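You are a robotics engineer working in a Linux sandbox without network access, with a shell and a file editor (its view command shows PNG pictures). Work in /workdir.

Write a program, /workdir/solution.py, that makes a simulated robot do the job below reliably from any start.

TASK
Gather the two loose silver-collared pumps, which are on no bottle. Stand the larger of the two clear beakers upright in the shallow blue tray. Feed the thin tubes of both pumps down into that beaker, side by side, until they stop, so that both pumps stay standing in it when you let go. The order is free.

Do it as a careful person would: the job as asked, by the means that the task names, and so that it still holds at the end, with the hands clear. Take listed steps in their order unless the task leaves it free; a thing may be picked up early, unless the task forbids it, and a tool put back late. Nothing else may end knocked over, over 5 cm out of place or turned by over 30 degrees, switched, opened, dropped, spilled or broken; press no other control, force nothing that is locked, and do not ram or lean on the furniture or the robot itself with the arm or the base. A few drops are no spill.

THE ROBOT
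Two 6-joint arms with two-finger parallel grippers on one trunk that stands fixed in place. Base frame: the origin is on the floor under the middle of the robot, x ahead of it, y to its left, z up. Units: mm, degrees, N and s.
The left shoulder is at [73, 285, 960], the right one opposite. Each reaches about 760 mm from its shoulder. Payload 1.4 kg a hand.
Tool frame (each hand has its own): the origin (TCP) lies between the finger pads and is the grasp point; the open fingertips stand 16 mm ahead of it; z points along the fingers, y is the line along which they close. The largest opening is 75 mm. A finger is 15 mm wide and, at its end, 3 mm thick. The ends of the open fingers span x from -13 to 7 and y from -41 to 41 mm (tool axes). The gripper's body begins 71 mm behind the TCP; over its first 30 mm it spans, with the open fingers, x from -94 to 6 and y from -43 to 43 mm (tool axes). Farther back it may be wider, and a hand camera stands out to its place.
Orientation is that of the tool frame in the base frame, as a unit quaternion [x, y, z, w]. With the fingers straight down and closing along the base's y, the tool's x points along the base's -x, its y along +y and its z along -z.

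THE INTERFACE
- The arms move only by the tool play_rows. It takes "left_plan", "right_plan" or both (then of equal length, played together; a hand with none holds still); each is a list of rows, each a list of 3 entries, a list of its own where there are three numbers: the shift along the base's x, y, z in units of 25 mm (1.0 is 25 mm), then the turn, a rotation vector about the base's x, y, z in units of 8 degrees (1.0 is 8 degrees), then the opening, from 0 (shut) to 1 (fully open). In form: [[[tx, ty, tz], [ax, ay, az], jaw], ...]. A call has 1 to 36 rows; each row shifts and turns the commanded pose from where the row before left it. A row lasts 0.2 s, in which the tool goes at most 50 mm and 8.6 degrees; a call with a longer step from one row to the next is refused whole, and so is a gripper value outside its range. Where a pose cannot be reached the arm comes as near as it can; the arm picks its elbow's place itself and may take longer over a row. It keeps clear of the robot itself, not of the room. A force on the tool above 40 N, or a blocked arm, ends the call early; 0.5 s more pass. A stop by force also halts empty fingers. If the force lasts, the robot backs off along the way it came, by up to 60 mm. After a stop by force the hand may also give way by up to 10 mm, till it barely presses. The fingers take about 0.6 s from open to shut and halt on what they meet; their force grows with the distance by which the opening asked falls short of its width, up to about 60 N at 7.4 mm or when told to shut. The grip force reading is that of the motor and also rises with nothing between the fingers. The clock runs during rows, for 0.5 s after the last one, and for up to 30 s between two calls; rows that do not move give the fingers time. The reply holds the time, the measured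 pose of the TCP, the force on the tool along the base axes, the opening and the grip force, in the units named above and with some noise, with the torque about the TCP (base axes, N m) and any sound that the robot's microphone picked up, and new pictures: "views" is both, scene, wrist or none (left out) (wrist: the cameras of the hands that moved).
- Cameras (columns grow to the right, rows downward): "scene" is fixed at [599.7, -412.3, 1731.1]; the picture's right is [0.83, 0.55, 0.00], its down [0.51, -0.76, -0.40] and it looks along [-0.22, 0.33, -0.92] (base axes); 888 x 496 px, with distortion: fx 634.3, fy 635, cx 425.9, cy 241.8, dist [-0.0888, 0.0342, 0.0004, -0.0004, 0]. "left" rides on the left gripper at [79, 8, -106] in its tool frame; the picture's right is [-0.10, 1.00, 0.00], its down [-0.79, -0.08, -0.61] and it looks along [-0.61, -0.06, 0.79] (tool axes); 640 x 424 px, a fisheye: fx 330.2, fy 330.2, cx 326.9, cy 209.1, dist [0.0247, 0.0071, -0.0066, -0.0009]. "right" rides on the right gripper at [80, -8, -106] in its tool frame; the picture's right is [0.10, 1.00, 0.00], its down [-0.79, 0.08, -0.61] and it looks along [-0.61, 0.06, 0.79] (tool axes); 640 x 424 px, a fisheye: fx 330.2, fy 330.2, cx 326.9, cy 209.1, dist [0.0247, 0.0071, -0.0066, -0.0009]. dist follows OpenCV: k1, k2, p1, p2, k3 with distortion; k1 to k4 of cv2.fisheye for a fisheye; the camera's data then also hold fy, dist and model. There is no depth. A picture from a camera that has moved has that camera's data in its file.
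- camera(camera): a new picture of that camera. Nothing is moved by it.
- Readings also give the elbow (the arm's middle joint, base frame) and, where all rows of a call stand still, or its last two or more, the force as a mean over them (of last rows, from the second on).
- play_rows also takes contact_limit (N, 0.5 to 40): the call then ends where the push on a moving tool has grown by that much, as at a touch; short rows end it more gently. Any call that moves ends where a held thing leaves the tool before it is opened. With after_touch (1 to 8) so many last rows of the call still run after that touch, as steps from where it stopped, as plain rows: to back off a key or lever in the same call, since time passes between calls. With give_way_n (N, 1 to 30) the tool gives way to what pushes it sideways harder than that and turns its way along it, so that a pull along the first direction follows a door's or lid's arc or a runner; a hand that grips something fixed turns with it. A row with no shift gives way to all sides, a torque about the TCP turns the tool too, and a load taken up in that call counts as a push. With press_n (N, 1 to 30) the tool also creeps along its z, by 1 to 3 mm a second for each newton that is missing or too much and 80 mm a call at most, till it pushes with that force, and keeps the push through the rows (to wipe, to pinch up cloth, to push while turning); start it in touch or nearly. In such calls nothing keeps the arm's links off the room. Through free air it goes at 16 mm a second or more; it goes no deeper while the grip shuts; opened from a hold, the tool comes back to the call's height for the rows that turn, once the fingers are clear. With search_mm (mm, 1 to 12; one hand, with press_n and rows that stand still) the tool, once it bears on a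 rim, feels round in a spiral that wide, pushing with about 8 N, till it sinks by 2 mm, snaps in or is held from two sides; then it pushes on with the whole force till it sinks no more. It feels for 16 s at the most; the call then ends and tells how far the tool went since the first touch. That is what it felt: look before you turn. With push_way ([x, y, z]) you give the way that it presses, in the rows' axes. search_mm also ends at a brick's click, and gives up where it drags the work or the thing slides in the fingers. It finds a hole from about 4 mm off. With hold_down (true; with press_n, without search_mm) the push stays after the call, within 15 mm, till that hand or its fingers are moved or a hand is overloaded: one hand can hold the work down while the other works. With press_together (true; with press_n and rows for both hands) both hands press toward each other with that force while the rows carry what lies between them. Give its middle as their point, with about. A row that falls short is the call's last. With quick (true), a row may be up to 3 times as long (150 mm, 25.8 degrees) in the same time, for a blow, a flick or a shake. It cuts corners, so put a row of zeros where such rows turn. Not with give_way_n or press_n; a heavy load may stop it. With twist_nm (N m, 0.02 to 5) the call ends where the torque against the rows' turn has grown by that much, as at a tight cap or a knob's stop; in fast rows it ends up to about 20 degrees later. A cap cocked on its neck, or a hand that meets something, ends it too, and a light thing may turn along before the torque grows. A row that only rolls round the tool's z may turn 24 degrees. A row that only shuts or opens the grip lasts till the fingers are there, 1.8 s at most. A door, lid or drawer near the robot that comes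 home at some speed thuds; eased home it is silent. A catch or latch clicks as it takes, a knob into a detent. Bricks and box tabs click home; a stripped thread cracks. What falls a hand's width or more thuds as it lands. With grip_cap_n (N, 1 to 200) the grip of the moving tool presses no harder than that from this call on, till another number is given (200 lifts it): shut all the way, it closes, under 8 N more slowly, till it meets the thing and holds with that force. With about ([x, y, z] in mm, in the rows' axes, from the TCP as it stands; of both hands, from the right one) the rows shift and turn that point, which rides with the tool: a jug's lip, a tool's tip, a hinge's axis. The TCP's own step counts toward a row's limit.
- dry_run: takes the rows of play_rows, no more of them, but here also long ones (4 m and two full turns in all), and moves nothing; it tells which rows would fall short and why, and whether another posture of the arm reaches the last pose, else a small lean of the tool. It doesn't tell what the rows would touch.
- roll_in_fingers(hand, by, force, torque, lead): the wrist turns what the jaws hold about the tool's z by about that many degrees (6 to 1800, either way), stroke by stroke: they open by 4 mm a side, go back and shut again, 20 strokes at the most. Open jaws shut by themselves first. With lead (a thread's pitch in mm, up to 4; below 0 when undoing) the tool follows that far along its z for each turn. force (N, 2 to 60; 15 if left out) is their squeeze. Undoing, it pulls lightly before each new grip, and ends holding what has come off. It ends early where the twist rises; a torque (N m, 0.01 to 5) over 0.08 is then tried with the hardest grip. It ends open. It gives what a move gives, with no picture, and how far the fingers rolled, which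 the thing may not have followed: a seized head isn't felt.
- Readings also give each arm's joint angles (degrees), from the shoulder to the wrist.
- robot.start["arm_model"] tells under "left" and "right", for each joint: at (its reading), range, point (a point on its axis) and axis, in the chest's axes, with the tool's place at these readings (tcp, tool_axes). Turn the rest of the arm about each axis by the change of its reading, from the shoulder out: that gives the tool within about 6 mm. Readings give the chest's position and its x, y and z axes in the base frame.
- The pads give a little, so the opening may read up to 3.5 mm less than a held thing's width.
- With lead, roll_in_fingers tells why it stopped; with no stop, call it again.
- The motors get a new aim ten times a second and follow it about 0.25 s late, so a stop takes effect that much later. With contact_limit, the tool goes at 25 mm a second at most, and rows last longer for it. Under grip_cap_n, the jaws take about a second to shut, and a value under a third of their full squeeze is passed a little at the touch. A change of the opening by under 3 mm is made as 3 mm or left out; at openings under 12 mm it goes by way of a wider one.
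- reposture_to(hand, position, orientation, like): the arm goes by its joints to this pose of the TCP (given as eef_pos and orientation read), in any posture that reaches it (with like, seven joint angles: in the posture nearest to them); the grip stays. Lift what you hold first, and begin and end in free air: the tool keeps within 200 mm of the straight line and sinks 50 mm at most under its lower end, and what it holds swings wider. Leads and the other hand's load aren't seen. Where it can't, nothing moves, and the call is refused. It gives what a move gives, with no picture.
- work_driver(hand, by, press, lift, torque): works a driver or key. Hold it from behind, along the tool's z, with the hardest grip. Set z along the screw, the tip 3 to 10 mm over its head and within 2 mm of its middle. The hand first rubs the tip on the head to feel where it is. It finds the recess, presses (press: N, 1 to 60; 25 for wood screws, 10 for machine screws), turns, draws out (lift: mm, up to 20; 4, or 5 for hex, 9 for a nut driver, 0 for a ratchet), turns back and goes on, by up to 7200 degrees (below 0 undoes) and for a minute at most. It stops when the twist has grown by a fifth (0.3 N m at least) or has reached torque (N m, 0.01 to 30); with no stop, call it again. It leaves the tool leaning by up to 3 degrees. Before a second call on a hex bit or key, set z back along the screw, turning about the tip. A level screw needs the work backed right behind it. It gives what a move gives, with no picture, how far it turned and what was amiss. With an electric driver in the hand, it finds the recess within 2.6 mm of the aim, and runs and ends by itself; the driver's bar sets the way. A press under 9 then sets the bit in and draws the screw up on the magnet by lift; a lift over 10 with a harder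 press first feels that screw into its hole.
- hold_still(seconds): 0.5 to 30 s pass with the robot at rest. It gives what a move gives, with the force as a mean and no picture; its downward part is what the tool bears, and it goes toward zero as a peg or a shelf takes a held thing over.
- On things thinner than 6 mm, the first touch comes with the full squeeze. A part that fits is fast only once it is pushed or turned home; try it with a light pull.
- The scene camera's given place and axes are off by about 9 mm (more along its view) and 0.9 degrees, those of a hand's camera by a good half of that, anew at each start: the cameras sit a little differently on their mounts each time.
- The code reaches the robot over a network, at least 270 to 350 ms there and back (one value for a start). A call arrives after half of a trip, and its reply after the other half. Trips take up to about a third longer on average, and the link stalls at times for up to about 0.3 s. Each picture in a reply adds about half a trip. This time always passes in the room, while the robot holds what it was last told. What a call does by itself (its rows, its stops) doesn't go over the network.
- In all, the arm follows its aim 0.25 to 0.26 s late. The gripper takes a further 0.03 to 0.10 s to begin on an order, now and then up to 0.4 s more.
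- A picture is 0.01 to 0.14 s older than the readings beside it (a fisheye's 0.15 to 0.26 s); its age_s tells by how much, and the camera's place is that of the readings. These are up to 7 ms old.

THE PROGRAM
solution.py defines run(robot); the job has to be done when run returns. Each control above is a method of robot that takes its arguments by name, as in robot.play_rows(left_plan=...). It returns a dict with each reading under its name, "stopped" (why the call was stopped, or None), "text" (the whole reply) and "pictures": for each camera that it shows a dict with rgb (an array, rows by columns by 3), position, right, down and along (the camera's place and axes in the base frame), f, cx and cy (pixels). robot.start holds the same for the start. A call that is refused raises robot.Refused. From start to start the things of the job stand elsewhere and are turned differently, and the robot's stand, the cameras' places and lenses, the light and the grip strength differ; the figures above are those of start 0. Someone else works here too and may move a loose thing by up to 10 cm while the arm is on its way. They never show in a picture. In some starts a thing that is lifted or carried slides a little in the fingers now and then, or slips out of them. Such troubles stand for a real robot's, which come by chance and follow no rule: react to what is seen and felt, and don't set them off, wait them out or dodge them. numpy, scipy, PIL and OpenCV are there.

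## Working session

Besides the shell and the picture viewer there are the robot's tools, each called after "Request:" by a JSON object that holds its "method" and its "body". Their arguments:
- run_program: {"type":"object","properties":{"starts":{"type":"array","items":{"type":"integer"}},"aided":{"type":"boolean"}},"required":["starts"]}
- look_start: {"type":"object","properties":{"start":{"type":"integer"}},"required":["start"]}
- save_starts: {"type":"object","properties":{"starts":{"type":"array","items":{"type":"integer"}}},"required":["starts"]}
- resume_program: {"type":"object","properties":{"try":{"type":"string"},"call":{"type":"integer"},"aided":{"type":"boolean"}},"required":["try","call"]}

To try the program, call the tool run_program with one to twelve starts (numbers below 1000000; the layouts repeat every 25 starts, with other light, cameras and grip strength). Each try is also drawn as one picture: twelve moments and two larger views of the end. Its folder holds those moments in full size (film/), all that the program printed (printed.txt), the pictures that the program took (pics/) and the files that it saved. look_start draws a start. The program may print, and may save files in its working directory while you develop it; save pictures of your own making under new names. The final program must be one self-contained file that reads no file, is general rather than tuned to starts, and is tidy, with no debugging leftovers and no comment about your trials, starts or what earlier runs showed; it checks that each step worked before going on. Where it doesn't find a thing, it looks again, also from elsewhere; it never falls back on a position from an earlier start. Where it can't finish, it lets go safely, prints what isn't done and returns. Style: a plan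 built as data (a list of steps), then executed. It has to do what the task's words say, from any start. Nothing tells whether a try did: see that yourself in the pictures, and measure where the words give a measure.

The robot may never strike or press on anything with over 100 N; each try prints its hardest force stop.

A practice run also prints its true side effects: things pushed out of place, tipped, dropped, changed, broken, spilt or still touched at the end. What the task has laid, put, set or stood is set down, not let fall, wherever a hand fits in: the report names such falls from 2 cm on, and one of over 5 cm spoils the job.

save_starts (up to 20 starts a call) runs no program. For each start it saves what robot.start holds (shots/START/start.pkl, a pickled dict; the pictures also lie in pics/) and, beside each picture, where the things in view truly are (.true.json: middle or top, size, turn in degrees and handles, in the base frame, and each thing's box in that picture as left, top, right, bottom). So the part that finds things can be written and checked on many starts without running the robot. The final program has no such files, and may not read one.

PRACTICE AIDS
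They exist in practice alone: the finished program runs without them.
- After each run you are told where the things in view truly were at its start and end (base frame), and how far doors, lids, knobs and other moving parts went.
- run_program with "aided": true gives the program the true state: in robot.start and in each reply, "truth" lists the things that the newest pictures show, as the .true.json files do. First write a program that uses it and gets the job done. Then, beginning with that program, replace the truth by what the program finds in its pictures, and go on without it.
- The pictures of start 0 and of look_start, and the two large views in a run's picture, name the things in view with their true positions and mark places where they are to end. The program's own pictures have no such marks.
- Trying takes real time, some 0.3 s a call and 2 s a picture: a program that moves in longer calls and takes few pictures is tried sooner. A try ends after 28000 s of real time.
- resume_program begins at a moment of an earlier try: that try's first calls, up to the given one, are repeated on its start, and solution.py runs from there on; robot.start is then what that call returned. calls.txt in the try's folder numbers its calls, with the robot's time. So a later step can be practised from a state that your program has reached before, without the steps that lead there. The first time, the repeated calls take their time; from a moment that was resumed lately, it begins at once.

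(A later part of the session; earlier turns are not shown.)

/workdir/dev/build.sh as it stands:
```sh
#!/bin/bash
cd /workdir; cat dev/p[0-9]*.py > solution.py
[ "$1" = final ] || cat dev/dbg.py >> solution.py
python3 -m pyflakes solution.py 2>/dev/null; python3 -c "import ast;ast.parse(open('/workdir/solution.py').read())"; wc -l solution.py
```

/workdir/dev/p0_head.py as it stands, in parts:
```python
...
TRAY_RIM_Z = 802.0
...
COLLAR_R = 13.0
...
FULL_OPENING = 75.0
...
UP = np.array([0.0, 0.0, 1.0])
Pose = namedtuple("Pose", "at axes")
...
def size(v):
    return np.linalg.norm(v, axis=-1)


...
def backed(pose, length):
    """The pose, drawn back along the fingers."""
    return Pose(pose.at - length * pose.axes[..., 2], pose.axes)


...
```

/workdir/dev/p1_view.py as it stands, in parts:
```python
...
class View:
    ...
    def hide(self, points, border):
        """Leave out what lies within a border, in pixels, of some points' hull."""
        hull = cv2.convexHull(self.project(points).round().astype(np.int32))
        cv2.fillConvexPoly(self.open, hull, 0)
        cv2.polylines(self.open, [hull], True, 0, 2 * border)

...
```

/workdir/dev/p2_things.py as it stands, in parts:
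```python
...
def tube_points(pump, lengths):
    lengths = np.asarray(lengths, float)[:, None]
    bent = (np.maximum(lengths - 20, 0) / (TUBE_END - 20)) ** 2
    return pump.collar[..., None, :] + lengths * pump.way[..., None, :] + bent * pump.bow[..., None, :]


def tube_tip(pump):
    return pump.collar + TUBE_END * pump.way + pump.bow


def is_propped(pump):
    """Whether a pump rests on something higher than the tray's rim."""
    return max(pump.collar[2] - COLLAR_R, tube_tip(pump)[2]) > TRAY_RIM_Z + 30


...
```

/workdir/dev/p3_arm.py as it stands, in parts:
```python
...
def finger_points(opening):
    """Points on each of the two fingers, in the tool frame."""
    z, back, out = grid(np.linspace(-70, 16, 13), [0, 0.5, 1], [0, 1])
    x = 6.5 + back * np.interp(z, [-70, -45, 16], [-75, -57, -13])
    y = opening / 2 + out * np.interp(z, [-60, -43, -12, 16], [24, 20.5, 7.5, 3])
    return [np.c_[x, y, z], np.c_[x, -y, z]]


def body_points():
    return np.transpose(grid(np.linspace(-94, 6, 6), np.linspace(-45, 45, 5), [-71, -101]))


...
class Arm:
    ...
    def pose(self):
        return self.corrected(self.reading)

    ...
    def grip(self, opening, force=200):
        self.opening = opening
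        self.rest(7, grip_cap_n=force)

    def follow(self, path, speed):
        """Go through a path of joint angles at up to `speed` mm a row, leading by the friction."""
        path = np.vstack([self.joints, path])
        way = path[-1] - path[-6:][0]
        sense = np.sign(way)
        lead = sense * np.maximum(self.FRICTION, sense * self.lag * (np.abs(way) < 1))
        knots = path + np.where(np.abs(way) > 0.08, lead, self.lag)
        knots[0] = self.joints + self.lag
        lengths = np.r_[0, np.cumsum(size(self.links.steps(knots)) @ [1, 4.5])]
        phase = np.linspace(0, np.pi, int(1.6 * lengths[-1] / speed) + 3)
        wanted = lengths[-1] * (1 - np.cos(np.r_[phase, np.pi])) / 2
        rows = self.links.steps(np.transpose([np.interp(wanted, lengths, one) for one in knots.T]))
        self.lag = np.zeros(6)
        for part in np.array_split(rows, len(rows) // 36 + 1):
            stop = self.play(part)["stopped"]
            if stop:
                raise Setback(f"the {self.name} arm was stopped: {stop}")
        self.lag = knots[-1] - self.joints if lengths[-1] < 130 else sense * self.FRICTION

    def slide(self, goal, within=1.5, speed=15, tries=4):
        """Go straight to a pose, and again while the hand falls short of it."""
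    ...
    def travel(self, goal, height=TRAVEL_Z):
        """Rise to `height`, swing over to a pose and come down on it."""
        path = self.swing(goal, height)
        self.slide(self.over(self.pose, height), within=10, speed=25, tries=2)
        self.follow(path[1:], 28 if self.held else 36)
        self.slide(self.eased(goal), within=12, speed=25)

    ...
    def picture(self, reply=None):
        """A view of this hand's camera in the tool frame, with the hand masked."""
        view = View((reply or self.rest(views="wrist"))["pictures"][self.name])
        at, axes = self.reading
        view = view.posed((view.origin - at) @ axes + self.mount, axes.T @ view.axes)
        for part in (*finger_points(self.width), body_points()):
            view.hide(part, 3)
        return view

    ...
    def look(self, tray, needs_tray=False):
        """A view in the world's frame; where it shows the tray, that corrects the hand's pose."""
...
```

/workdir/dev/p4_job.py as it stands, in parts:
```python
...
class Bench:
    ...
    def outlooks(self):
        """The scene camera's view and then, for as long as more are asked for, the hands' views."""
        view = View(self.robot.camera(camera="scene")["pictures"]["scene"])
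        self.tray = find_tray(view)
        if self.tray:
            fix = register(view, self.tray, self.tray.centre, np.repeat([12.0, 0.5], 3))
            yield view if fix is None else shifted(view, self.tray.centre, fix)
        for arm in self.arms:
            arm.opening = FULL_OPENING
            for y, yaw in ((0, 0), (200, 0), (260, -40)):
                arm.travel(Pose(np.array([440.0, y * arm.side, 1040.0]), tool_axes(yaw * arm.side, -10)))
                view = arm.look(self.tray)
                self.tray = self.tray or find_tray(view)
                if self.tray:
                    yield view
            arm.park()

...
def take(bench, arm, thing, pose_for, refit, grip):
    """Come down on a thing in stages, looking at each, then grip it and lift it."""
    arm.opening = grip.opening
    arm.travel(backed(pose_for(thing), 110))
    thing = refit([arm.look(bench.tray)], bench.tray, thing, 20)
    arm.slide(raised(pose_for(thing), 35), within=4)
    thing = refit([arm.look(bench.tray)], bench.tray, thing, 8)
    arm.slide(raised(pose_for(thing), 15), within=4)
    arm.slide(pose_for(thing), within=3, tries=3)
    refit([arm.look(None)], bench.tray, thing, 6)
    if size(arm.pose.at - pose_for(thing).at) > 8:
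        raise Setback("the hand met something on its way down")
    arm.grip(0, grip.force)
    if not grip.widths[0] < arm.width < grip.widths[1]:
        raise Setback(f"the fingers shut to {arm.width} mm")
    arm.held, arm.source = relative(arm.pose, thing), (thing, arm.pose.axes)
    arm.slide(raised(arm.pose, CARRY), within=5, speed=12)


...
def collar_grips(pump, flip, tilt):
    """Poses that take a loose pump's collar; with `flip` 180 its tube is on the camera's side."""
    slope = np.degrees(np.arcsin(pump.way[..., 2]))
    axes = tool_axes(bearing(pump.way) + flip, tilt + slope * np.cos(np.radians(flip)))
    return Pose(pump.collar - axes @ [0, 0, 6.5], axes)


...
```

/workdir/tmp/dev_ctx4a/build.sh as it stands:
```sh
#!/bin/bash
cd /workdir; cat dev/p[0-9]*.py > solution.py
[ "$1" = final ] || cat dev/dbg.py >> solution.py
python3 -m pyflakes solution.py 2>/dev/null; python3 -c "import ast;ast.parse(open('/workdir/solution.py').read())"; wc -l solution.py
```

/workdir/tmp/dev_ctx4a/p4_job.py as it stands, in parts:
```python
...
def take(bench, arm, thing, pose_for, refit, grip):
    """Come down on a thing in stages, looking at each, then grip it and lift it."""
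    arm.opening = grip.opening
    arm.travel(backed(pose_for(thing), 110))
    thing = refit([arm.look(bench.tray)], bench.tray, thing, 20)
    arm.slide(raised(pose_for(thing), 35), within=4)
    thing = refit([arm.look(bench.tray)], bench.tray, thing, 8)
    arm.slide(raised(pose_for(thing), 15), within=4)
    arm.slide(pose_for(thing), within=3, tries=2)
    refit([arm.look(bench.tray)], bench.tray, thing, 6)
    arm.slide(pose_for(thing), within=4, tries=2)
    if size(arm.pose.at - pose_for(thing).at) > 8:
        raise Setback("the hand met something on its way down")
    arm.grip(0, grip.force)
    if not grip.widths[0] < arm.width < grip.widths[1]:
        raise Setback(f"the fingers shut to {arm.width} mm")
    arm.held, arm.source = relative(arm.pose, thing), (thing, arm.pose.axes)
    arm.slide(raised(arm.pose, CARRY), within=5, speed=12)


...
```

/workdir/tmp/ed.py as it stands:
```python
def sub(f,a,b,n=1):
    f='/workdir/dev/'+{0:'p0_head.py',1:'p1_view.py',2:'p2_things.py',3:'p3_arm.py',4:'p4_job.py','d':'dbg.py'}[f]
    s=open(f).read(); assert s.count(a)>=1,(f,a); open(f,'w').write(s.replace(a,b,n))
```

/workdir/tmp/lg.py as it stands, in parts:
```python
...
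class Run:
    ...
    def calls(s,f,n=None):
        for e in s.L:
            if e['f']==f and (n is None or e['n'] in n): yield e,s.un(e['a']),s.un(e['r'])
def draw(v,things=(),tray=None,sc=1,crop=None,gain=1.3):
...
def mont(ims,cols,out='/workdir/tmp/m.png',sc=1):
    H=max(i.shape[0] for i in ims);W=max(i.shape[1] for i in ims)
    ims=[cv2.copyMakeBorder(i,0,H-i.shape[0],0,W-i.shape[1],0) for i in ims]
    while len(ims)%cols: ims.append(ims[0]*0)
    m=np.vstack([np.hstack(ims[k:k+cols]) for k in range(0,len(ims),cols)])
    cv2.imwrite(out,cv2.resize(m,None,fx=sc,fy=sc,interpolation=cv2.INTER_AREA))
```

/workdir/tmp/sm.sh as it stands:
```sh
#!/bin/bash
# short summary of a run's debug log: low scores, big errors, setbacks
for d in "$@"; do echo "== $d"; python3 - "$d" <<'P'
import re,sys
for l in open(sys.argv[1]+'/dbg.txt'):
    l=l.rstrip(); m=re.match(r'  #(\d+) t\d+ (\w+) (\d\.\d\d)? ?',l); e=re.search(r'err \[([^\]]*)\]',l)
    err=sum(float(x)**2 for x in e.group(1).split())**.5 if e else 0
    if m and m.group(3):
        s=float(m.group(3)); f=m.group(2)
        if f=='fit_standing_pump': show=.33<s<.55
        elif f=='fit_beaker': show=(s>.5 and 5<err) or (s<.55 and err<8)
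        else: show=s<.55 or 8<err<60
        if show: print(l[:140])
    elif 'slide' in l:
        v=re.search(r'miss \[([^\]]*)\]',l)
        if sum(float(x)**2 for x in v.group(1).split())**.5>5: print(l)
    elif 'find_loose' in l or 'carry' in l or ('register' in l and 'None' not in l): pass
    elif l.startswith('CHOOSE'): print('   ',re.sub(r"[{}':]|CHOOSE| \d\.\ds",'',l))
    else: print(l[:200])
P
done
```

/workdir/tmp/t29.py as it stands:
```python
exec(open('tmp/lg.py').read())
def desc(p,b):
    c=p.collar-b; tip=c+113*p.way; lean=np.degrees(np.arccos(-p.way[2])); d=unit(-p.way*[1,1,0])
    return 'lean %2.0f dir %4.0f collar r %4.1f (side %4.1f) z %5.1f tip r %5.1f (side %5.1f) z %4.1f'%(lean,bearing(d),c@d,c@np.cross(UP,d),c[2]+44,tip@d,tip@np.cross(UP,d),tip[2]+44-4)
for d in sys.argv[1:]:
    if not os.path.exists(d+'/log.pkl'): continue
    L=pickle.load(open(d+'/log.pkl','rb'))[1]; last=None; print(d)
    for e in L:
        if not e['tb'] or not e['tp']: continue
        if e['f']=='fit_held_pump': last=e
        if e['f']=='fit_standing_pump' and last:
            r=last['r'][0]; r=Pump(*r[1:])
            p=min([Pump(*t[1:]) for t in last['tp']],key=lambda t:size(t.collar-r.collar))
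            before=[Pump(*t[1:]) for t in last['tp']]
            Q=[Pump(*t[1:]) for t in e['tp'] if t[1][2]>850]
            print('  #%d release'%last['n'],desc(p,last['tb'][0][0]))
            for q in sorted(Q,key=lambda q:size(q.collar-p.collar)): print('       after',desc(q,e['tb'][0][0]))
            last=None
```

```bash
cd /workdir && python3 - <<'E'
exec(open('/workdir/tmp/ed.py').read())
sub(3,'''        for part in (*finger_points(self.width), body_points()):
            view.hide(part, 3)
''','''        for finger in finger_points(self.width):
            view.hide(finger, 3)
        view.hide(body_points(), 22)
''')
sub(3,'''        lead = sense * np.maximum(self.FRICTION, sense * self.lag * (np.abs(way) < 1))''','''        lead = sense * np.clip(sense * self.lag * (np.abs(way) < 2.5), self.FRICTION, 2)''')
sub(2,'''    return max(pump.collar[2] - COLLAR_R, tube_tip(pump)[2]) > TRAY_RIM_Z + 30''','''    return np.maximum(pump.collar[..., 2] - COLLAR_R, tube_tip(pump)[..., 2]) > TRAY_RIM_Z + 30''')
sub(4,'''    return Pose(pump.collar - axes @ [0, 0, 6.5], axes)''','''    return backed(Pose(pump.collar, axes), np.where(is_propped(pump), 7, 3.5)[..., None])''')
sub(4,'''    arm.opening = grip.opening
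    arm.travel(backed(pose_for(thing), 110))
    thing = refit([arm.look(bench.tray)], bench.tray, thing, 20)
''','''    arm.opening = FULL_OPENING
    arm.travel(backed(pose_for(thing), 110))
    thing = refit([arm.look(bench.tray)], bench.tray, thing, 20)
    arm.opening = grip.opening
''')
sub(4,'''    arm.slide(pose_for(thing), within=3, tries=3)
    refit([arm.look(None)], bench.tray, thing, 6)
    if size(arm.pose.at - pose_for(thing).at) > 8:''','''    arm.slide(pose_for(thing), within=3, tries=2)
    refit([arm.look(None)], bench.tray, thing, 7)
    if size((arm.pose.at - pose_for(thing).at) / [8, 8, 14]) > 1:''')
E
dev/build.sh
```

```text
1384 solution.py
```

Request:
{"method": "run_program", "body": {"starts": [19,22,25,26,27,28], "aided": true}}

```text
start 19: the program ran to its end; ended at 477 s after 155 calls; force stops 0; side effects: none; picture: runs/013_start19/film.png
truly, at the start (base frame, mm): large beaker middle [539.0, -292.0, 824.0], turned 92.0 degrees; pump tray top [530.0, -40.0, 784.0], turned 0.0 degrees; spare treatment pump middle [518.0, -200.0, 793.0], turned -90.0 degrees; beaker top [539.0, -292.0, 784.0], turned 92.0 degrees; spare treatment pump middle [453.0, 110.0, 793.0], turned 90.0 degrees; pump tray middle [530.0, -40.0, 791.0], turned 0.0 degrees; second spare pump head middle [525.0, 110.0, 793.0], slid to -0.0 (shut 0.0, open 5.0); first spare pump head middle [445.0, -200.0, 793.0], slid to -0.0 (shut 0.0, open 5.0)
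truly, at the end (base frame, mm): large beaker middle [527.0, -38.0, 828.0], turned 91.0 degrees; pump tray top [530.0, -40.0, 784.0], turned 0.0 degrees; spare treatment pump middle [529.0, -30.0, 845.0], turned 106.0 degrees; beaker top [527.0, -38.0, 788.0], turned 91.0 degrees; spare treatment pump middle [527.0, -40.0, 846.0], turned -59.0 degrees
truly, parts that move: second spare pump head slides from 0 (shut) to 5 (open) mm: -0 at the start, -0 to -0 on the way, -0 at the end; first spare pump head slides from 0 (shut) to 5 (open) mm: -0 at the start, -0 to -0 on the way, -0 at the end; clear lotion sample bottle pump head slides from 0 (shut) to 5 (open) mm: -0 at the start, -0 to -0 on the way, -0 at the end; clear square bottle pump head slides from 0 (shut) to 5 (open) mm: -0 at the start, -0 to -0 on the way, -0 at the end
The job is done.
calls 155 pics 46 clock 477.1

start 22: the program ran to its end; ended at 474 s after 156 calls; force stops 0; side effects: none; picture: runs/013_start22/film.png
truly, at the start (base frame, mm): large beaker middle [535.0, -181.0, 824.0], turned 166.0 degrees; pump tray top [477.0, 80.0, 784.0], turned 2.0 degrees; spare treatment pump middle [468.0, -100.0, 793.0], turned -90.0 degrees; beaker top [535.0, -181.0, 784.0], turned 166.0 degrees; spare treatment pump middle [403.0, 210.0, 793.0], turned 90.0 degrees; pump tray middle [477.0, 80.0, 791.0], turned 2.0 degrees; first spare pump head middle [395.0, -100.0, 793.0], slid to -0.0 (shut 0.0, open 5.0); second spare pump head middle [475.0, 210.0, 793.0], slid to -0.0 (shut 0.0, open 5.0); stirring paddle middle [635.0, -610.0, 784.0], turned -87.0 degrees
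truly, at the end (base frame, mm): large beaker middle [483.0, 82.0, 828.0], turned 164.0 degrees; pump tray top [477.0, 80.0, 784.0], turned 2.0 degrees; spare treatment pump middle [488.0, 85.0, 846.0], turned 109.0 degrees; beaker top [483.0, 82.0, 788.0], turned 164.0 degrees; spare treatment pump middle [484.0, 78.0, 846.0], turned -61.0 degrees; first spare pump head middle [486.0, 121.0, 909.0], slid to -0.0 (shut 0.0, open 5.0); overcap middle [653.0, 485.0, 914.0], turned -78.0 degrees; clear square bottle pump head middle [653.0, 485.0, 916.0], slid to -0.0 (shut 0.0, open 5.0); short treatment pump middle [653.0, 485.0, 848.0], turned -78.0 degrees; square bottle middle [653.0, 485.0, 838.0], turned -78.0 degrees
truly, parts that move: first spare pump head slides from 0 (shut) to 5 (open) mm: -0 at the start, -0 to -0 on the way, -0 at the end; second spare pump head slides from 0 (shut) to 5 (open) mm: -0 at the start, -0 to -0 on the way, -0 at the end; clear lotion sample bottle pump head slides from 0 (shut) to 5 (open) mm: -0 at the start, -0 to -0 on the way, -0 at the end; clear round bottle pump head slides from 0 (shut) to 5 (open) mm: -0 at the start, -0 to -0 on the way, -0 at the end; clear square bottle pump head slides from 0 (shut) to 5 (open) mm: -0 at the start, -0 to -0 on the way, -0 at the end
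The job is done.
calls 156 pics 46 clock 474.2

start 25: the program ran to its end; ended at 496 s after 158 calls; force stops 0; side effects: none; picture: runs/013_start25/film.png
truly, at the start (base frame, mm): large beaker middle [502.0, -284.0, 824.0], turned 2.0 degrees; pump tray top [481.0, -52.0, 784.0], turned 174.0 degrees; spare treatment pump middle [468.0, -200.0, 793.0], turned -90.0 degrees; beaker top [502.0, -284.0, 784.0], turned 2.0 degrees; spare treatment pump middle [403.0, 110.0, 793.0], turned 90.0 degrees; second spare pump head middle [475.0, 110.0, 793.0], slid to -0.0 (shut 0.0, open 5.0); pump tray middle [481.0, -52.0, 791.0], turned 174.0 degrees; first spare pump head middle [395.0, -200.0, 793.0], slid to -0.0 (shut 0.0, open 5.0)
truly, at the end (base frame, mm): large beaker middle [481.0, -52.0, 828.0], turned -2.0 degrees; pump tray top [481.0, -52.0, 784.0], turned 174.0 degrees; spare treatment pump middle [485.0, -44.0, 845.0], turned 51.0 degrees; beaker top [481.0, -52.0, 788.0], turned -2.0 degrees; spare treatment pump middle [484.0, -61.0, 844.0], turned -64.0 degrees; second spare pump head middle [493.0, -100.0, 904.0], slid to -0.0 (shut 0.0, open 5.0)
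truly, parts that move: second spare pump head slides from 0 (shut) to 5 (open) mm: -0 at the start, -0 to -0 on the way, -0 at the end; first spare pump head slides from 0 (shut) to 5 (open) mm: -0 at the start, -0 to -0 on the way, -0 at the end; clear square bottle pump head slides from 0 (shut) to 5 (open) mm: -0 at the start, -0 to -0 on the way, -0 at the end; clear lotion sample bottle pump head slides from 0 (shut) to 5 (open) mm: -0 at the start, -0 to -0 on the way, -0 at the end; clear round bottle pump head slides from 0 (shut) to 5 (open) mm: -0 at the start, -0 to -0 on the way, -0 at the end
Setback: the beaker is not where it was
The job is done.
calls 158 pics 49 clock 495.3

start 26: the program ran to its end; ended at 466 s after 152 calls; force stops 0; side effects: none; picture: runs/013_start26/film.png
truly, at the start (base frame, mm): large beaker middle [525.0, -264.0, 824.0], turned 38.0 degrees; pump tray top [480.0, 10.0, 784.0], turned 0.0 degrees; spare treatment pump middle [468.0, -150.0, 793.0], turned -90.0 degrees; beaker top [525.0, -264.0, 784.0], turned 38.0 degrees; spare treatment pump middle [403.0, 160.0, 793.0], turned 90.0 degrees; pump tray middle [480.0, 10.0, 791.0], turned 0.0 degrees; first spare pump head middle [395.0, -150.0, 793.0], slid to -0.0 (shut 0.0, open 5.0); second spare pump head middle [475.0, 160.0, 793.0], slid to -0.0 (shut 0.0, open 5.0); round bottle middle [667.0, 111.0, 799.0], turned 2.0 degrees
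truly, at the end (base frame, mm): large beaker middle [478.0, 14.0, 828.0], turned 35.0 degrees; pump tray top [480.0, 10.0, 784.0], turned 0.0 degrees; spare treatment pump middle [484.0, 22.0, 846.0], turned 154.0 degrees; beaker top [478.0, 14.0, 788.0], turned 35.0 degrees; spare treatment pump middle [483.0, 13.0, 846.0], turned -43.0 degrees; overcap middle [653.0, 435.0, 914.0], turned -78.0 degrees; clear square bottle pump head middle [653.0, 435.0, 916.0], slid to -0.0 (shut 0.0, open 5.0); short treatment pump middle [653.0, 435.0, 848.0], turned -78.0 degrees; first spare pump head middle [484.0, 64.0, 904.0], slid to -0.0 (shut 0.0, open 5.0); second spare pump head middle [491.0, -23.0, 909.0], slid to -0.0 (shut 0.0, open 5.0)
truly, parts that move: first spare pump head slides from 0 (shut) to 5 (open) mm: -0 at the start, -0 to -0 on the way, -0 at the end; second spare pump head slides from 0 (shut) to 5 (open) mm: -0 at the start, -0 to -0 on the way, -0 at the end; clear square bottle pump head slides from 0 (shut) to 5 (open) mm: -0 at the start, -0 to -0 on the way, -0 at the end; clear lotion sample bottle pump head slides from 0 (shut) to 5 (open) mm: -0 at the start, -0 to -0 on the way, -0 at the end; clear round bottle pump head slides from 0 (shut) to 5 (open) mm: -0 at the start, -0 to -0 on the way, -0 at the end
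The job is done.
calls 152 pics 46 clock 465.9

start 27: the program ran to its end; ended at 489 s after 157 calls; force stops 0; side effects: none; picture: runs/013_start27/film.png
truly, at the start (base frame, mm): large beaker middle [549.0, -243.0, 824.0], turned 0.0 degrees; pump tray top [530.0, 10.0, 784.0], turned 0.0 degrees; spare treatment pump middle [518.0, -150.0, 793.0], turned -90.0 degrees; beaker top [549.0, -243.0, 784.0], turned 0.0 degrees; spare treatment pump middle [453.0, 160.0, 793.0], turned 90.0 degrees; first spare pump head middle [445.0, -150.0, 793.0], slid to -0.0 (shut 0.0, open 5.0); pump tray middle [530.0, 10.0, 791.0], turned 0.0 degrees; second spare pump head middle [525.0, 160.0, 793.0], slid to -0.0 (shut 0.0, open 5.0)
truly, at the end (base frame, mm): large beaker middle [534.0, 13.0, 828.0], turned -2.0 degrees; pump tray top [530.0, 10.0, 784.0], turned 0.0 degrees; spare treatment pump middle [537.0, 21.0, 844.0], turned 100.0 degrees; beaker top [534.0, 13.0, 788.0], turned -2.0 degrees; spare treatment pump middle [536.0, 5.0, 845.0], turned -43.0 degrees
truly, parts that move: first spare pump head slides from 0 (shut) to 5 (open) mm: -0 at the start, -0 to -0 on the way, -0 at the end; second spare pump head slides from 0 (shut) to 5 (open) mm: -0 at the start, -0 to -0 on the way, -0 at the end; clear lotion sample bottle pump head slides from 0 (shut) to 5 (open) mm: -0 at the start, -0 to -0 on the way, -0 at the end; clear square bottle pump head slides from 0 (shut) to 5 (open) mm: -0 at the start, -0 to -0 on the way, -0 at the end; clear round bottle pump head slides from 0 (shut) to 5 (open) mm: -0 at the start, -0 to -0 on the way, -0 at the end
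The job is done.
calls 157 pics 46 clock 488.8

start 28: the program ran to its end; ended at 491 s after 163 calls; force stops 0; side effects: none; picture: runs/013_start28/film.png
truly, at the start (base frame, mm): large beaker middle [584.0, -295.0, 824.0], turned 10.0 degrees; pump tray top [530.0, -40.0, 784.0], turned 0.0 degrees; spare treatment pump middle [518.0, -200.0, 793.0], turned -90.0 degrees; beaker top [584.0, -295.0, 784.0], turned 10.0 degrees; spare treatment pump middle [453.0, 110.0, 793.0], turned 90.0 degrees; first spare pump head middle [445.0, -200.0, 793.0], slid to -0.0 (shut 0.0, open 5.0); second spare pump head middle [525.0, 110.0, 793.0], slid to -0.0 (shut 0.0, open 5.0); pump tray middle [530.0, -40.0, 791.0], turned 0.0 degrees
truly, at the end (base frame, mm): large beaker middle [536.0, -34.0, 828.0], turned 13.0 degrees; pump tray top [530.0, -40.0, 784.0], turned 0.0 degrees; spare treatment pump middle [539.0, -28.0, 847.0], turned 170.0 degrees; beaker top [536.0, -34.0, 788.0], turned 13.0 degrees; spare treatment pump middle [537.0, -36.0, 846.0], turned -59.0 degrees
truly, parts that move: first spare pump head slides from 0 (shut) to 5 (open) mm: -0 at the start, -0 to -0 on the way, -0 at the end; second spare pump head slides from 0 (shut) to 5 (open) mm: -0 at the start, -0 to -0 on the way, -0 at the end; clear lotion sample bottle pump head slides from 0 (shut) to 5 (open) mm: -0 at the start, -0 to -0 on the way, -0 at the end; clear round bottle pump head slides from 0 (shut) to 5 (open) mm: -0 at the start, -0 to -0 on the way, -0 at the end; clear square bottle pump head slides from 0 (shut) to 5 (open) mm: -0 at the start, -0 to -0 on the way, -0 at the end
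Setback: the beaker is not where it was
The job is done.
calls 163 pics 49 clock 490.9
```

```bash
cd /workdir; cp -r dev tmp/dev_run013; tmp/sm.sh runs/013_* | grep -v "take a pump\|calls [0-9]* pics\|job is done\|turn the pump\|register None\|take the beaker\|left yaw -75, lean 24" | cut -c1-150; python3 tmp/t29.py runs/013_* | awk '/release/{r=$0;n++} /after/&&n%2==0{print}' | cut -c1-100
```

```text
== runs/013_start19
  #15 t40 fit_held_beaker 0.52 foot [ 573.1 -291.3  817.3] err [14.3  1.8 -3.8] tilt 3/1 (0.8s)
  #19 t51 fit_held_beaker 0.50 foot [558.4 -39.9 831.6] err [16.7  2.8 -4.4] tilt 2/2 (0.7s)
  #21 t56 fit_held_beaker 0.58 foot [539.5 -39.1 801.8] err [ 8.3  0.5 -0.7] tilt 9/3 (0.8s)
  #23 slide right calls 2 miss [2.6 2.3 4.4] w 5.5
     feed the tube in right yaw 90, lean 19 
== runs/013_start22
  #17 t47 fit_held_beaker 0.55 foot [478.3  91.  825.5] err [ 5.4  7.8 -3. ] tilt 9/6 (0.9s)
  #19 slide right calls 2 miss [-1.2 -1.2 -6.8] w 5.1
     feed the tube in right yaw 90, lean 19 
  #144 t427 fit_held_pump 0.50 collar [467.9  92.4 898.9] brg -78 el -68 bow 6 err [-3.8  3.2  3.2] way [ 7.7 -5.8  2.4] (0.8s)
== runs/013_start25
Setback: the beaker is not where it was
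  #116 t363 fit_loose_pump 0.82 collar [ 462.4 -240.   793. ] brg -107 el 0 bow 4 err [ 8.7  0.8 -1. ] way [-1.5  0.4  0. ] (0.1s)
     feed the tube in right yaw 30, lean 14 
  #132 t414 fit_held_pump 0.81 collar [ 501.4  -40.7 1053.4] brg -148 el -77 bow 6 err [-3.5  3.6  8. ] way [ 7.4 -9.6 -1. ] (0.9s)
== runs/013_start26
     feed the tube in right yaw 90, lean 14 
  #132 t398 fit_held_pump 0.50 collar [470.1  18.1 936.9] brg -91 el -73 bow 7 err [-0.7  3.2  5.6] way [ 2.7 -3.8  1. ] (0.9s)
  #151 t458 fit_standing_pump 0.52 collar [465.6  34.9 883.8] brg -91 el -54 bow 6 err [-1.1 -1.3  0.4] way [-2.7  0.8 -0.6] (0.9s)
== runs/013_start27
     feed the tube in right yaw 90, lean 19 
== runs/013_start28
Setback: the beaker is not where it was
     feed the tube in right yaw 90, lean 19 
       after lean 36 dir   81 collar r 35.7 (side -0.2) z  98.4 tip r -30.6 (side  -0.2) z  2.8
       after lean 30 dir  -82 collar r 25.7 (side -0.4) z 102.8 tip r -30.2 (side  -0.4) z  0.6
       after lean 29 dir   91 collar r 26.3 (side -4.6) z 102.8 tip r -29.2 (side  -4.6) z  0.3
       after lean 29 dir  -79 collar r 27.5 (side  0.9) z 103.8 tip r -28.0 (side   0.9) z  1.3
       after lean 36 dir   39 collar r 35.9 (side  2.9) z  99.4 tip r -30.6 (side   2.9) z  4.0
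       after lean 33 dir  -78 collar r 35.4 (side  0.4) z  98.7 tip r -26.9 (side   0.4) z  0.5
       after lean 31 dir  -77 collar r 25.9 (side  4.7) z 103.1 tip r -31.9 (side   4.7) z  2.0
       after lean 36 dir   91 collar r 34.8 (side -6.8) z  99.5 tip r -32.3 (side  -6.8) z  4.5
       after lean 35 dir   76 collar r 35.9 (side -0.7) z  98.2 tip r -29.7 (side  -0.7) z  2.2
       after lean 37 dir  -77 collar r 36.0 (side -0.2) z  98.5 tip r -31.4 (side  -0.2) z  3.8
       after lean 39 dir   80 collar r 36.1 (side -2.7) z  99.1 tip r -34.8 (side  -2.7) z  7.1
       after lean 30 dir  -85 collar r 25.5 (side  0.2) z 102.9 tip r -31.1 (side   0.2) z  1.1
```

```bash
cd /workdir && cat > tmp/t39.py <<'E'
exec(open('tmp/lg.py').read())
ims=[]
for run,ns in [a.split(':') for a in sys.argv[1:]]:
    R=Run('runs/'+run)
    for n in map(int,ns.split(',')):
        for e,a,r in R.calls('fit_held_beaker',[n]):
            ims.append(draw(a[0],[r[0]],sc=1.5,crop=(a[1].foot+50*UP,400,420)))
        for f in ('fit_standing_pump','fit_held_pump'):
            L=list(R.calls(f,[n]))
            if not L: continue
            e,a,r=L[-1]
            for v in a[0]: ims.append(draw(v,[r[0]],sc=2.2,crop=(tube_points(r[0],[50])[0],400,420)))
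mont(ims,4 if len(ims)<9 else 5)
E
python3 tmp/t39.py 013_start19:15,19,21 013_start22:17,144 013_start26:132,151
```

```text
(no output)
```

View /workdir/tmp/m.png

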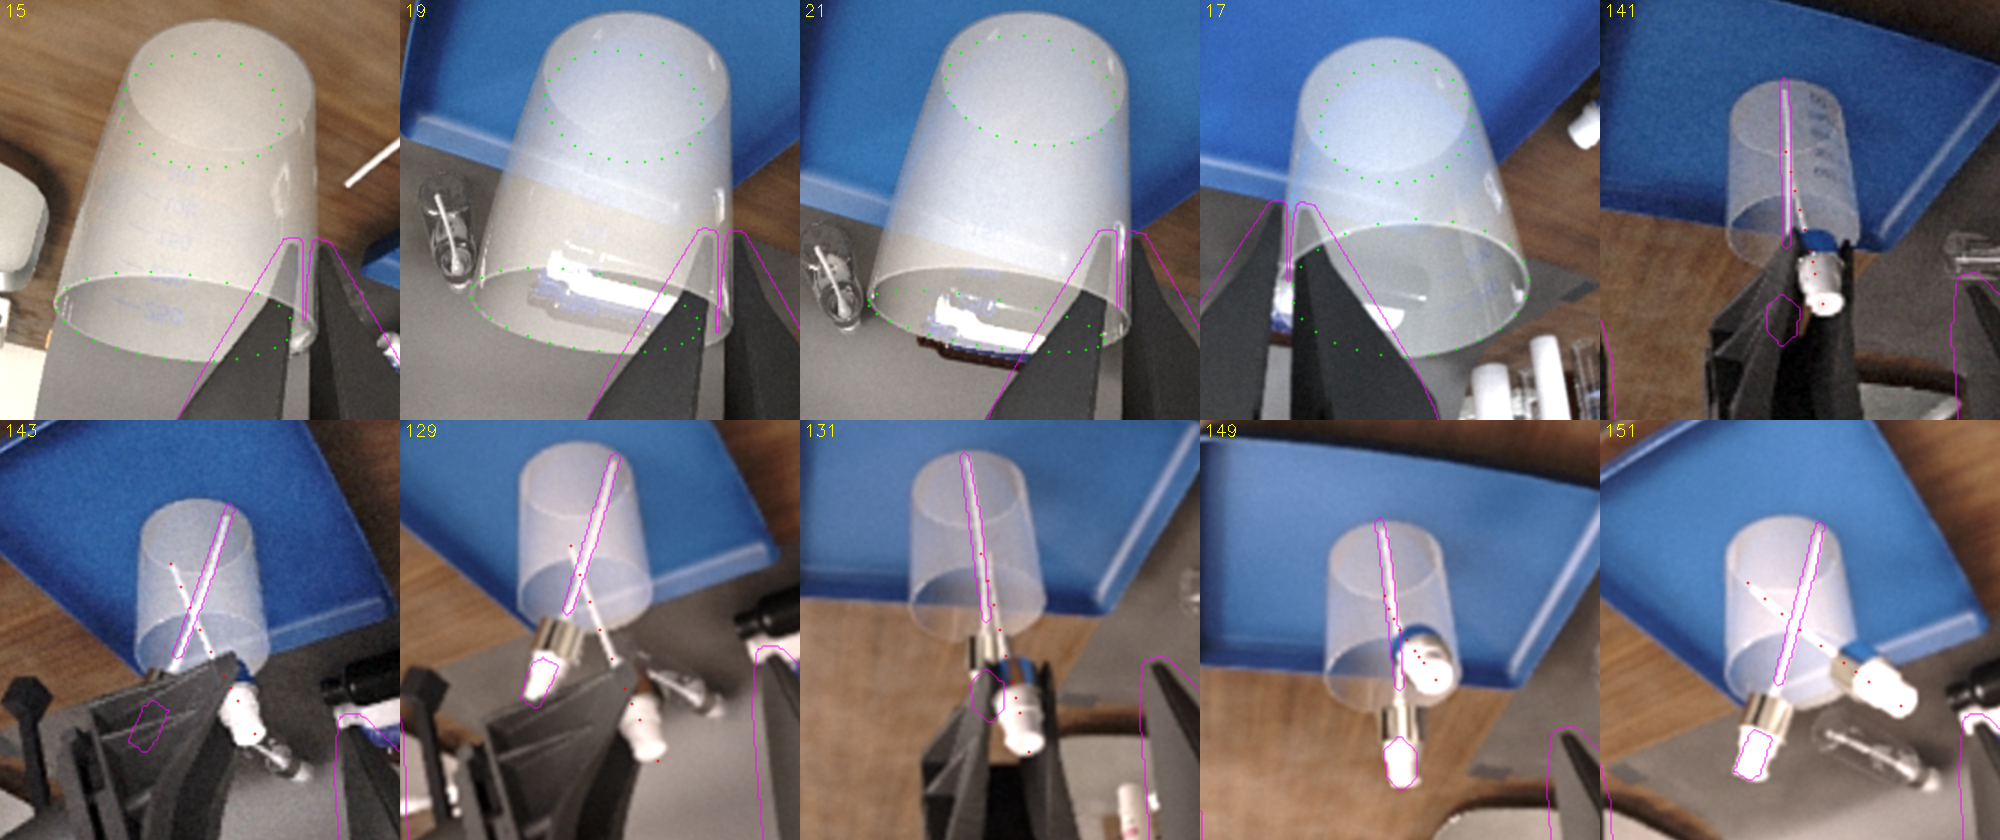

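```bash
cd /workdir && wc -l dev/*.py && cat dev/build.sh && cat dev/p0_head.py dev/p1_view.py
```

```text
  113 dev/dbg.py
   22 dev/e1.py
   30 dev/e2.py
    6 dev/e3.py
   88 dev/lib0.py
  119 dev/p0_head.py
  205 dev/p1_view.py
  289 dev/p2_things.py
  234 dev/p3_arm.py
  424 dev/p4_job.py
 1530 total
#!/bin/bash
cd /workdir; cat dev/p[0-9]*.py > solution.py
[ "$1" = final ] || cat dev/dbg.py >> solution.py
python3 -m pyflakes solution.py 2>/dev/null; python3 -c "import ast;ast.parse(open('/workdir/solution.py').read())"; wc -l solution.py
"""Stand the large beaker in the blue tray, then stand both loose pumps in the beaker.

The scene camera finds the things. Every hand picture is laid on the tray, whose size is
known, which tells where that hand truly is. Lengths are in mm and angles in degrees.
"""
import copy
from collections import namedtuple

import cv2
import numpy as np
from scipy.optimize import least_squares
from scipy.spatial.transform import Rotation

TABLE_Z = 780.0
TRAY_HALF = np.array([120.0, 95.0])
TRAY_CORNER = 13.0
TRAY_FLOOR_Z = 784.0
TRAY_RIM_Z = 802.0
TRAY_TAPER = 6.7  # how far its foot lies within its rim
BEAKER_R = 35.0
BEAKER_FOOT_R = 31.0
BEAKER_H = 88.0
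BEAKER_FLOOR = 4.0
COLLAR_R = 13.0
HEAD_END = -34.0  # along a pump, from the middle of its collar
HEAD = -22.0
TUBE_END = 113.0
FULL_OPENING = 75.0
SHUT = 2.0  # an opening under this holds nothing
TRAVEL_Z = 960.0
WORK_AREA = np.array([260.0, 470.0])  # half sides, about the tray
UP = np.array([0.0, 0.0, 1.0])

Pose = namedtuple("Pose", "at axes")
Tray = namedtuple("Tray", "centre yaw")
Beaker = namedtuple("Beaker", "foot axis")
Pump = namedtuple("Pump", "collar way bow")  # way: toward the tube; bow: the tip's offset


class Setback(Exception):
    """Something went wrong that a fresh look and another attempt may mend."""


# ---------------------------------------------------------------- geometry
# Most functions take one thing or a whole batch of them, stacked along the first axis.

def size(v):
    return np.linalg.norm(v, axis=-1)


def unit(v):
    return v / np.maximum(size(v), 1e-9)[..., None]


def turn(degrees):
    """Rotation matrix of a rotation vector."""
    return Rotation.from_rotvec(degrees, degrees=True).as_matrix()


def turn_of(matrix):
    return Rotation.from_matrix(matrix).as_rotvec(degrees=True)


def toward(a, b):
    """The least rotation that takes the direction a to b."""
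    axis = np.cross(a, b)
    return turn(unit(axis) * np.degrees(np.arctan2(size(axis), np.vecdot(a, b)))[..., None])


def heading(degrees):
    a = np.radians(degrees)
    return np.stack([np.cos(a), np.sin(a), 0 * a], -1)


def bearing(v):
    return np.degrees(np.arctan2(v[..., 1], v[..., 0]))


def tool_axes(yaw, pitch):
    """Fingers down, swung forward by `pitch` (the camera goes under), then turned by `yaw`."""
    return turn(np.multiply.outer(yaw, UP)) @ turn(np.multiply.outer(180 - pitch, [0, 1, 0]))


def raised(pose, height):
    return Pose(pose.at + np.multiply.outer(height, UP), pose.axes)


def backed(pose, length):
    """The pose, drawn back along the fingers."""
    return Pose(pose.at - length * pose.axes[..., 2], pose.axes)


def carried(pose, thing):
    """A thing that is given in a pose's frame, in the world's."""
    point, *ways = (np.matvec(pose.axes, part) for part in thing)
    return type(thing)(point + pose.at, *ways)


def relative(pose, thing):
    """A thing that is given in the world's frame, in a pose's."""
    point, *ways = thing
    return type(thing)(*(np.vecmat(part, pose.axes) for part in (point - pose.at, *ways)))


def placing(held, thing, axes):
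    """The pose, turned least from `axes`, that brings a held thing's place and axis to a thing's."""
    axes = toward(axes @ held[1], thing[1]) @ axes
    return Pose(thing[0] - axes @ held[0], axes)


def pick(batch, index):
    return type(batch)(*(part[index] for part in batch))


def grid(*choices):
    """All combinations of the choices, as one array for each."""
    return [part.ravel().astype(float) for part in np.meshgrid(*choices, indexing="ij")]


# ---------------------------------------------------------------- pictures

class View:
    """A picture with its camera's pose and lens."""

    def __init__(self, picture):
        self.origin = np.array(picture["position"], float)
        self.axes = Rotation.from_matrix(
            np.array([picture["right"], picture["down"], picture["along"]]).T).as_matrix()
        self.focal = np.array([picture["f"], picture.get("fy", picture["f"])])
        self.centre = np.array([picture["cx"], picture["cy"]])
        self.lens = np.array(picture.get("dist", np.zeros(5)), float)
        self.fisheye = picture.get("model") == "fisheye"
        rgb = cv2.GaussianBlur(np.asarray(picture["rgb"], np.float32), (0, 0), 0.7)
        red, _, blue = cv2.split(rgb)
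        tint = (blue - red) / (blue + red + 10)
        self.tint = tint - np.median(tint[np.abs(tint) < 0.15])  # tray > grey = 0 > wood
        self.blue = self.tint * (blue + red + 10)
        self.light = np.log(rgb.min(axis=2) + 12)
        self.size = np.array(tint.shape[::-1])
        self.open = np.ones_like(tint)  # 0 where the hand hides the room

    def posed(self, origin, axes):
        view = copy.copy(self)
        view.origin, view.axes = origin, axes
        return view

    def placed(self, pose):
        """A view that is given in the tool frame, with the hand at a pose."""
        return self.posed(pose.at + pose.axes @ self.origin, pose.axes @ self.axes)

    def project(self, points):
        x, y, z = np.moveaxis((points - self.origin) @ self.axes, -1, 0)
        k = self.lens
        if self.fisheye:
            r = np.hypot(x, y) + 1e-9
            t = np.minimum(np.arctan2(r, z), 1.4)
            gain = t * np.polyval([k[3], k[2], k[1], k[0], 1], t * t) / r
            u, v = x * gain, y * gain
        else:
            x, y = x / z, y / z
            r2 = x * x + y * y
            gain = np.polyval([k[4], k[1], k[0], 1], r2)
            u = x * gain + 2 * k[2] * x * y + k[3] * (r2 + 2 * x * x)
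            v = y * gain + 2 * k[3] * x * y + k[2] * (r2 + 2 * y * y)
        return np.stack([u, v], -1) * self.focal + self.centre

    def rays(self, pixels):
        """Lines of sight of pixels, in the camera's axes."""
        flat = (np.asarray(pixels, float).reshape(-1, 2) - self.centre) / self.focal
        k = self.lens
        if not self.fisheye:
            flat = cv2.undistortPoints(flat[:, None], np.eye(3), k)[:, 0]
            return unit(np.c_[flat, np.ones(len(flat))])
        t = r = np.linalg.norm(flat, axis=1) + 1e-9
        for _ in range(6):
            t = r / np.polyval([k[3], k[2], k[1], k[0], 1], t * t)
        return np.c_[flat * (np.sin(t) / r)[:, None], np.cos(t)]

    def on_level(self, rays, z):
        """Where lines of sight meet the height z."""
        ways = rays @ self.axes.T
        return self.origin + ways * ((z - self.origin[2]) / np.minimum(ways[:, 2], -0.02))[:, None]

    def shows(self, pixels):
        """Whether pixels lie in the picture and beside the hand."""
        inside = np.all((pixels >= 1) & (pixels <= self.size - 2), axis=-1)
        return inside & (sample(self.open, pixels) > 0.5)

    def hide(self, points, border):
        """Leave out what lies within a border, in pixels, of some points' hull."""
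        hull = cv2.convexHull(self.project(points).round().astype(np.int32))
        cv2.fillConvexPoly(self.open, hull, 0)
        cv2.polylines(self.open, [hull], True, 0, 2 * border)

    def across(self, points, along):
        """Pixels of points on a line, and the unit steps across that line in the picture."""
        pixels = self.project(points)
        way = unit(self.project(points + along) - pixels)
        return pixels, way[..., ::-1] * [1, -1]


def sample(image, pixels):
    """Bilinear values of an image at an array of pixels of any shape."""
    flat = pixels.reshape(-1, 2).astype(np.float32)
    grid = np.resize(flat, (-(-len(flat) // 1024), 1024, 2))
    values = cv2.remap(image, grid, None, cv2.INTER_LINEAR, borderMode=cv2.BORDER_REPLICATE)
    return values.ravel()[:len(flat)].reshape(pixels.shape[:-1])


def robust_fit(misfit, spread, scales):
    """Parameters, about 0 within `spread`, that null most of `misfit`."""
    x = np.zeros(len(spread))
    for scale in np.repeat(scales, 3):
        weight = 0.3 / max(scale, 1) / (1 + (misfit(x) / scale) ** 2)
        x = least_squares(lambda v: np.r_[misfit(v) * weight, v / spread], x,
                          x_scale=spread, max_nfev=4).x
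    return x


def search(score, spread, first=4000, rounds=7):
    """Parameters, about 0 within `spread`, with the best score, and that score."""
    rng = np.random.default_rng(0)
    spread = np.array(spread, float)
    step = spread * 1.5 / first ** (1 / len(spread))
    tries = rng.uniform(-1, 1, (first, len(spread))) * spread
    for shrink in 0.7 ** np.arange(rounds + 1):
        values = np.concatenate([score(part) for part in np.array_split(tries, len(tries) // 500)])
        best = tries[np.argsort(-values)[:int(8 + 50 * shrink)]]
        nearby = best[np.arange(700) % len(best)] + rng.normal(size=(700, len(spread))) * step * shrink
        tries = np.vstack([best, nearby])
    return best[0], values.max()


# ---------------------------------------------------------------- the tray

def tray_gap(tray, points):
    """Level distance of points from the tray's outline; below 0 inside it."""
    local = (points[..., :2] - tray.centre[:2]) @ turn(UP * tray.yaw)[:2, :2]
    over = np.abs(local) - TRAY_HALF + TRAY_CORNER
    return (np.linalg.norm(np.maximum(over, 0), axis=-1)
            + np.minimum(over.max(axis=-1), 0) - TRAY_CORNER)


def tray_misses(view, rays, tray):
    """How many pixels each line of sight passes outside the tray's rim, and outside its outline."""
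    rim, foot = (view.on_level(rays, z) for z in (TRAY_RIM_Z, TRAY_FLOOR_Z))
    gaps = np.array([tray_gap(tray, rim), tray_gap(tray, foot) + TRAY_TAPER])
    return np.minimum.accumulate(gaps) * view.focal[0] / size(rim - view.origin)


def blue_outlines(view):
    """Lines of sight along the edge of each large blue patch."""
    mask = cv2.morphologyEx((view.tint > 0.17).astype(np.uint8), cv2.MORPH_OPEN, np.ones((3, 3)))
    contours = cv2.findContours(mask, cv2.RETR_EXTERNAL, cv2.CHAIN_APPROX_NONE)[0]
    edges = [c[view.shows(c[:, 0]), 0] for c in contours if cv2.contourArea(c) > 250]
    return [view.rays(edge[::2]) for edge in edges if len(edge) > 20]


def outermost(view, rays):
    """Those lines of sight that do not lie in a dent of the outline, as glints and covers make."""
    level = view.on_level(rays, TRAY_RIM_Z)[:, :2].astype(np.float32)
    hull = cv2.convexHull(level)
    return rays[[cv2.pointPolygonTest(hull, point, True) < 3 for point in level.tolist()]]


def rim_edge(view, tray):
    """Lines of sight where the blue ends most sharply near the tray's expected rim."""
    corners = np.array([[1, 1, 0], [-1, 1, 0], [-1, -1, 0], [1, -1, 0]]) * [*TRAY_HALF, 0]
    corners = corners @ turn(UP * tray.yaw).T + [*tray.centre[:2], TRAY_RIM_Z]
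    sides = np.roll(corners, -1, axis=0) - corners
    points = corners + np.linspace(0.08, 0.92, 50)[:, None, None] * sides
    pixels, inward = view.across(points, unit(sides))
    steps = np.arange(-6, 6.1, 0.25)
    line = pixels[..., None, :] + inward[..., None, :] * steps[:, None]
    rise = sample(view.blue, line + inward[..., None, :]) - sample(view.blue, line - inward[..., None, :])
    edge = pixels + inward * steps[rise.argmax(axis=-1)][..., None]
    good = ((rise.max(axis=-1) > 10) & (sample(view.tint, edge + 2 * inward) > 0.15)
            & view.shows(edge - 3 * inward) & view.shows(edge + 3 * inward))
    return view.rays(edge[good]) if good.any() else np.zeros((0, 3))


def find_tray(view):
    """The tray, from a view that shows most of it, or None."""
    for rays in sorted(blue_outlines(view), key=len, reverse=True):
        rim = view.on_level(rays, TRAY_RIM_Z)[:, :2].astype(np.float32)
        (x, y), sides, yaw = cv2.minAreaRect(rim)
        if np.abs(np.sort(sides)[::-1] - 2 * TRAY_HALF).max() > 25:
            continue
        yaw += 90 * (sides[1] > sides[0])

        def tray(v):
            return Tray(np.array([x + v[0], y + v[1], TRAY_FLOOR_Z]), yaw + v[2])

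        edge = rim_edge(view, tray(np.zeros(3)))
        return tray(robust_fit(lambda v: tray_misses(view, edge, tray(v))[0], np.full(3, 10.0), (4, 2)))
    return None


def shifted(view, pivot, fix):
    spin = turn(fix[3:])
    return view.posed(pivot + fix[:3] + spin @ (view.origin - pivot), spin @ view.axes)


def register(view, tray, pivot, spread):
    """The shift and the turn about `pivot` that lay the view's picture on the tray, or None."""
    def moved(v):
        return shifted(view, pivot, v)

    near = [rays for rays in blue_outlines(view)
            if np.median(tray_gap(tray, view.on_level(rays, TRAY_RIM_Z))) < 45]
    if not near:
        return None
    outline = outermost(view, np.vstack(near))
    fix = robust_fit(lambda v: tray_misses(moved(v), outline, tray)[1], spread, (24, 10, 4))
    for _ in range(2):
        edge = rim_edge(moved(fix), tray)
        if len(edge) < 30:
            return None
        nearer = np.abs(tray_misses(moved(fix), edge, tray)).argmin(axis=0)
        fix = robust_fit(lambda v: np.choose(nearer, tray_misses(moved(v), edge, tray)), spread, (24, 4, 1))
    left = np.abs(tray_misses(moved(fix), edge, tray)).min(axis=0)
    return fix if np.mean(left < 1.2) > 0.75 else None
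```

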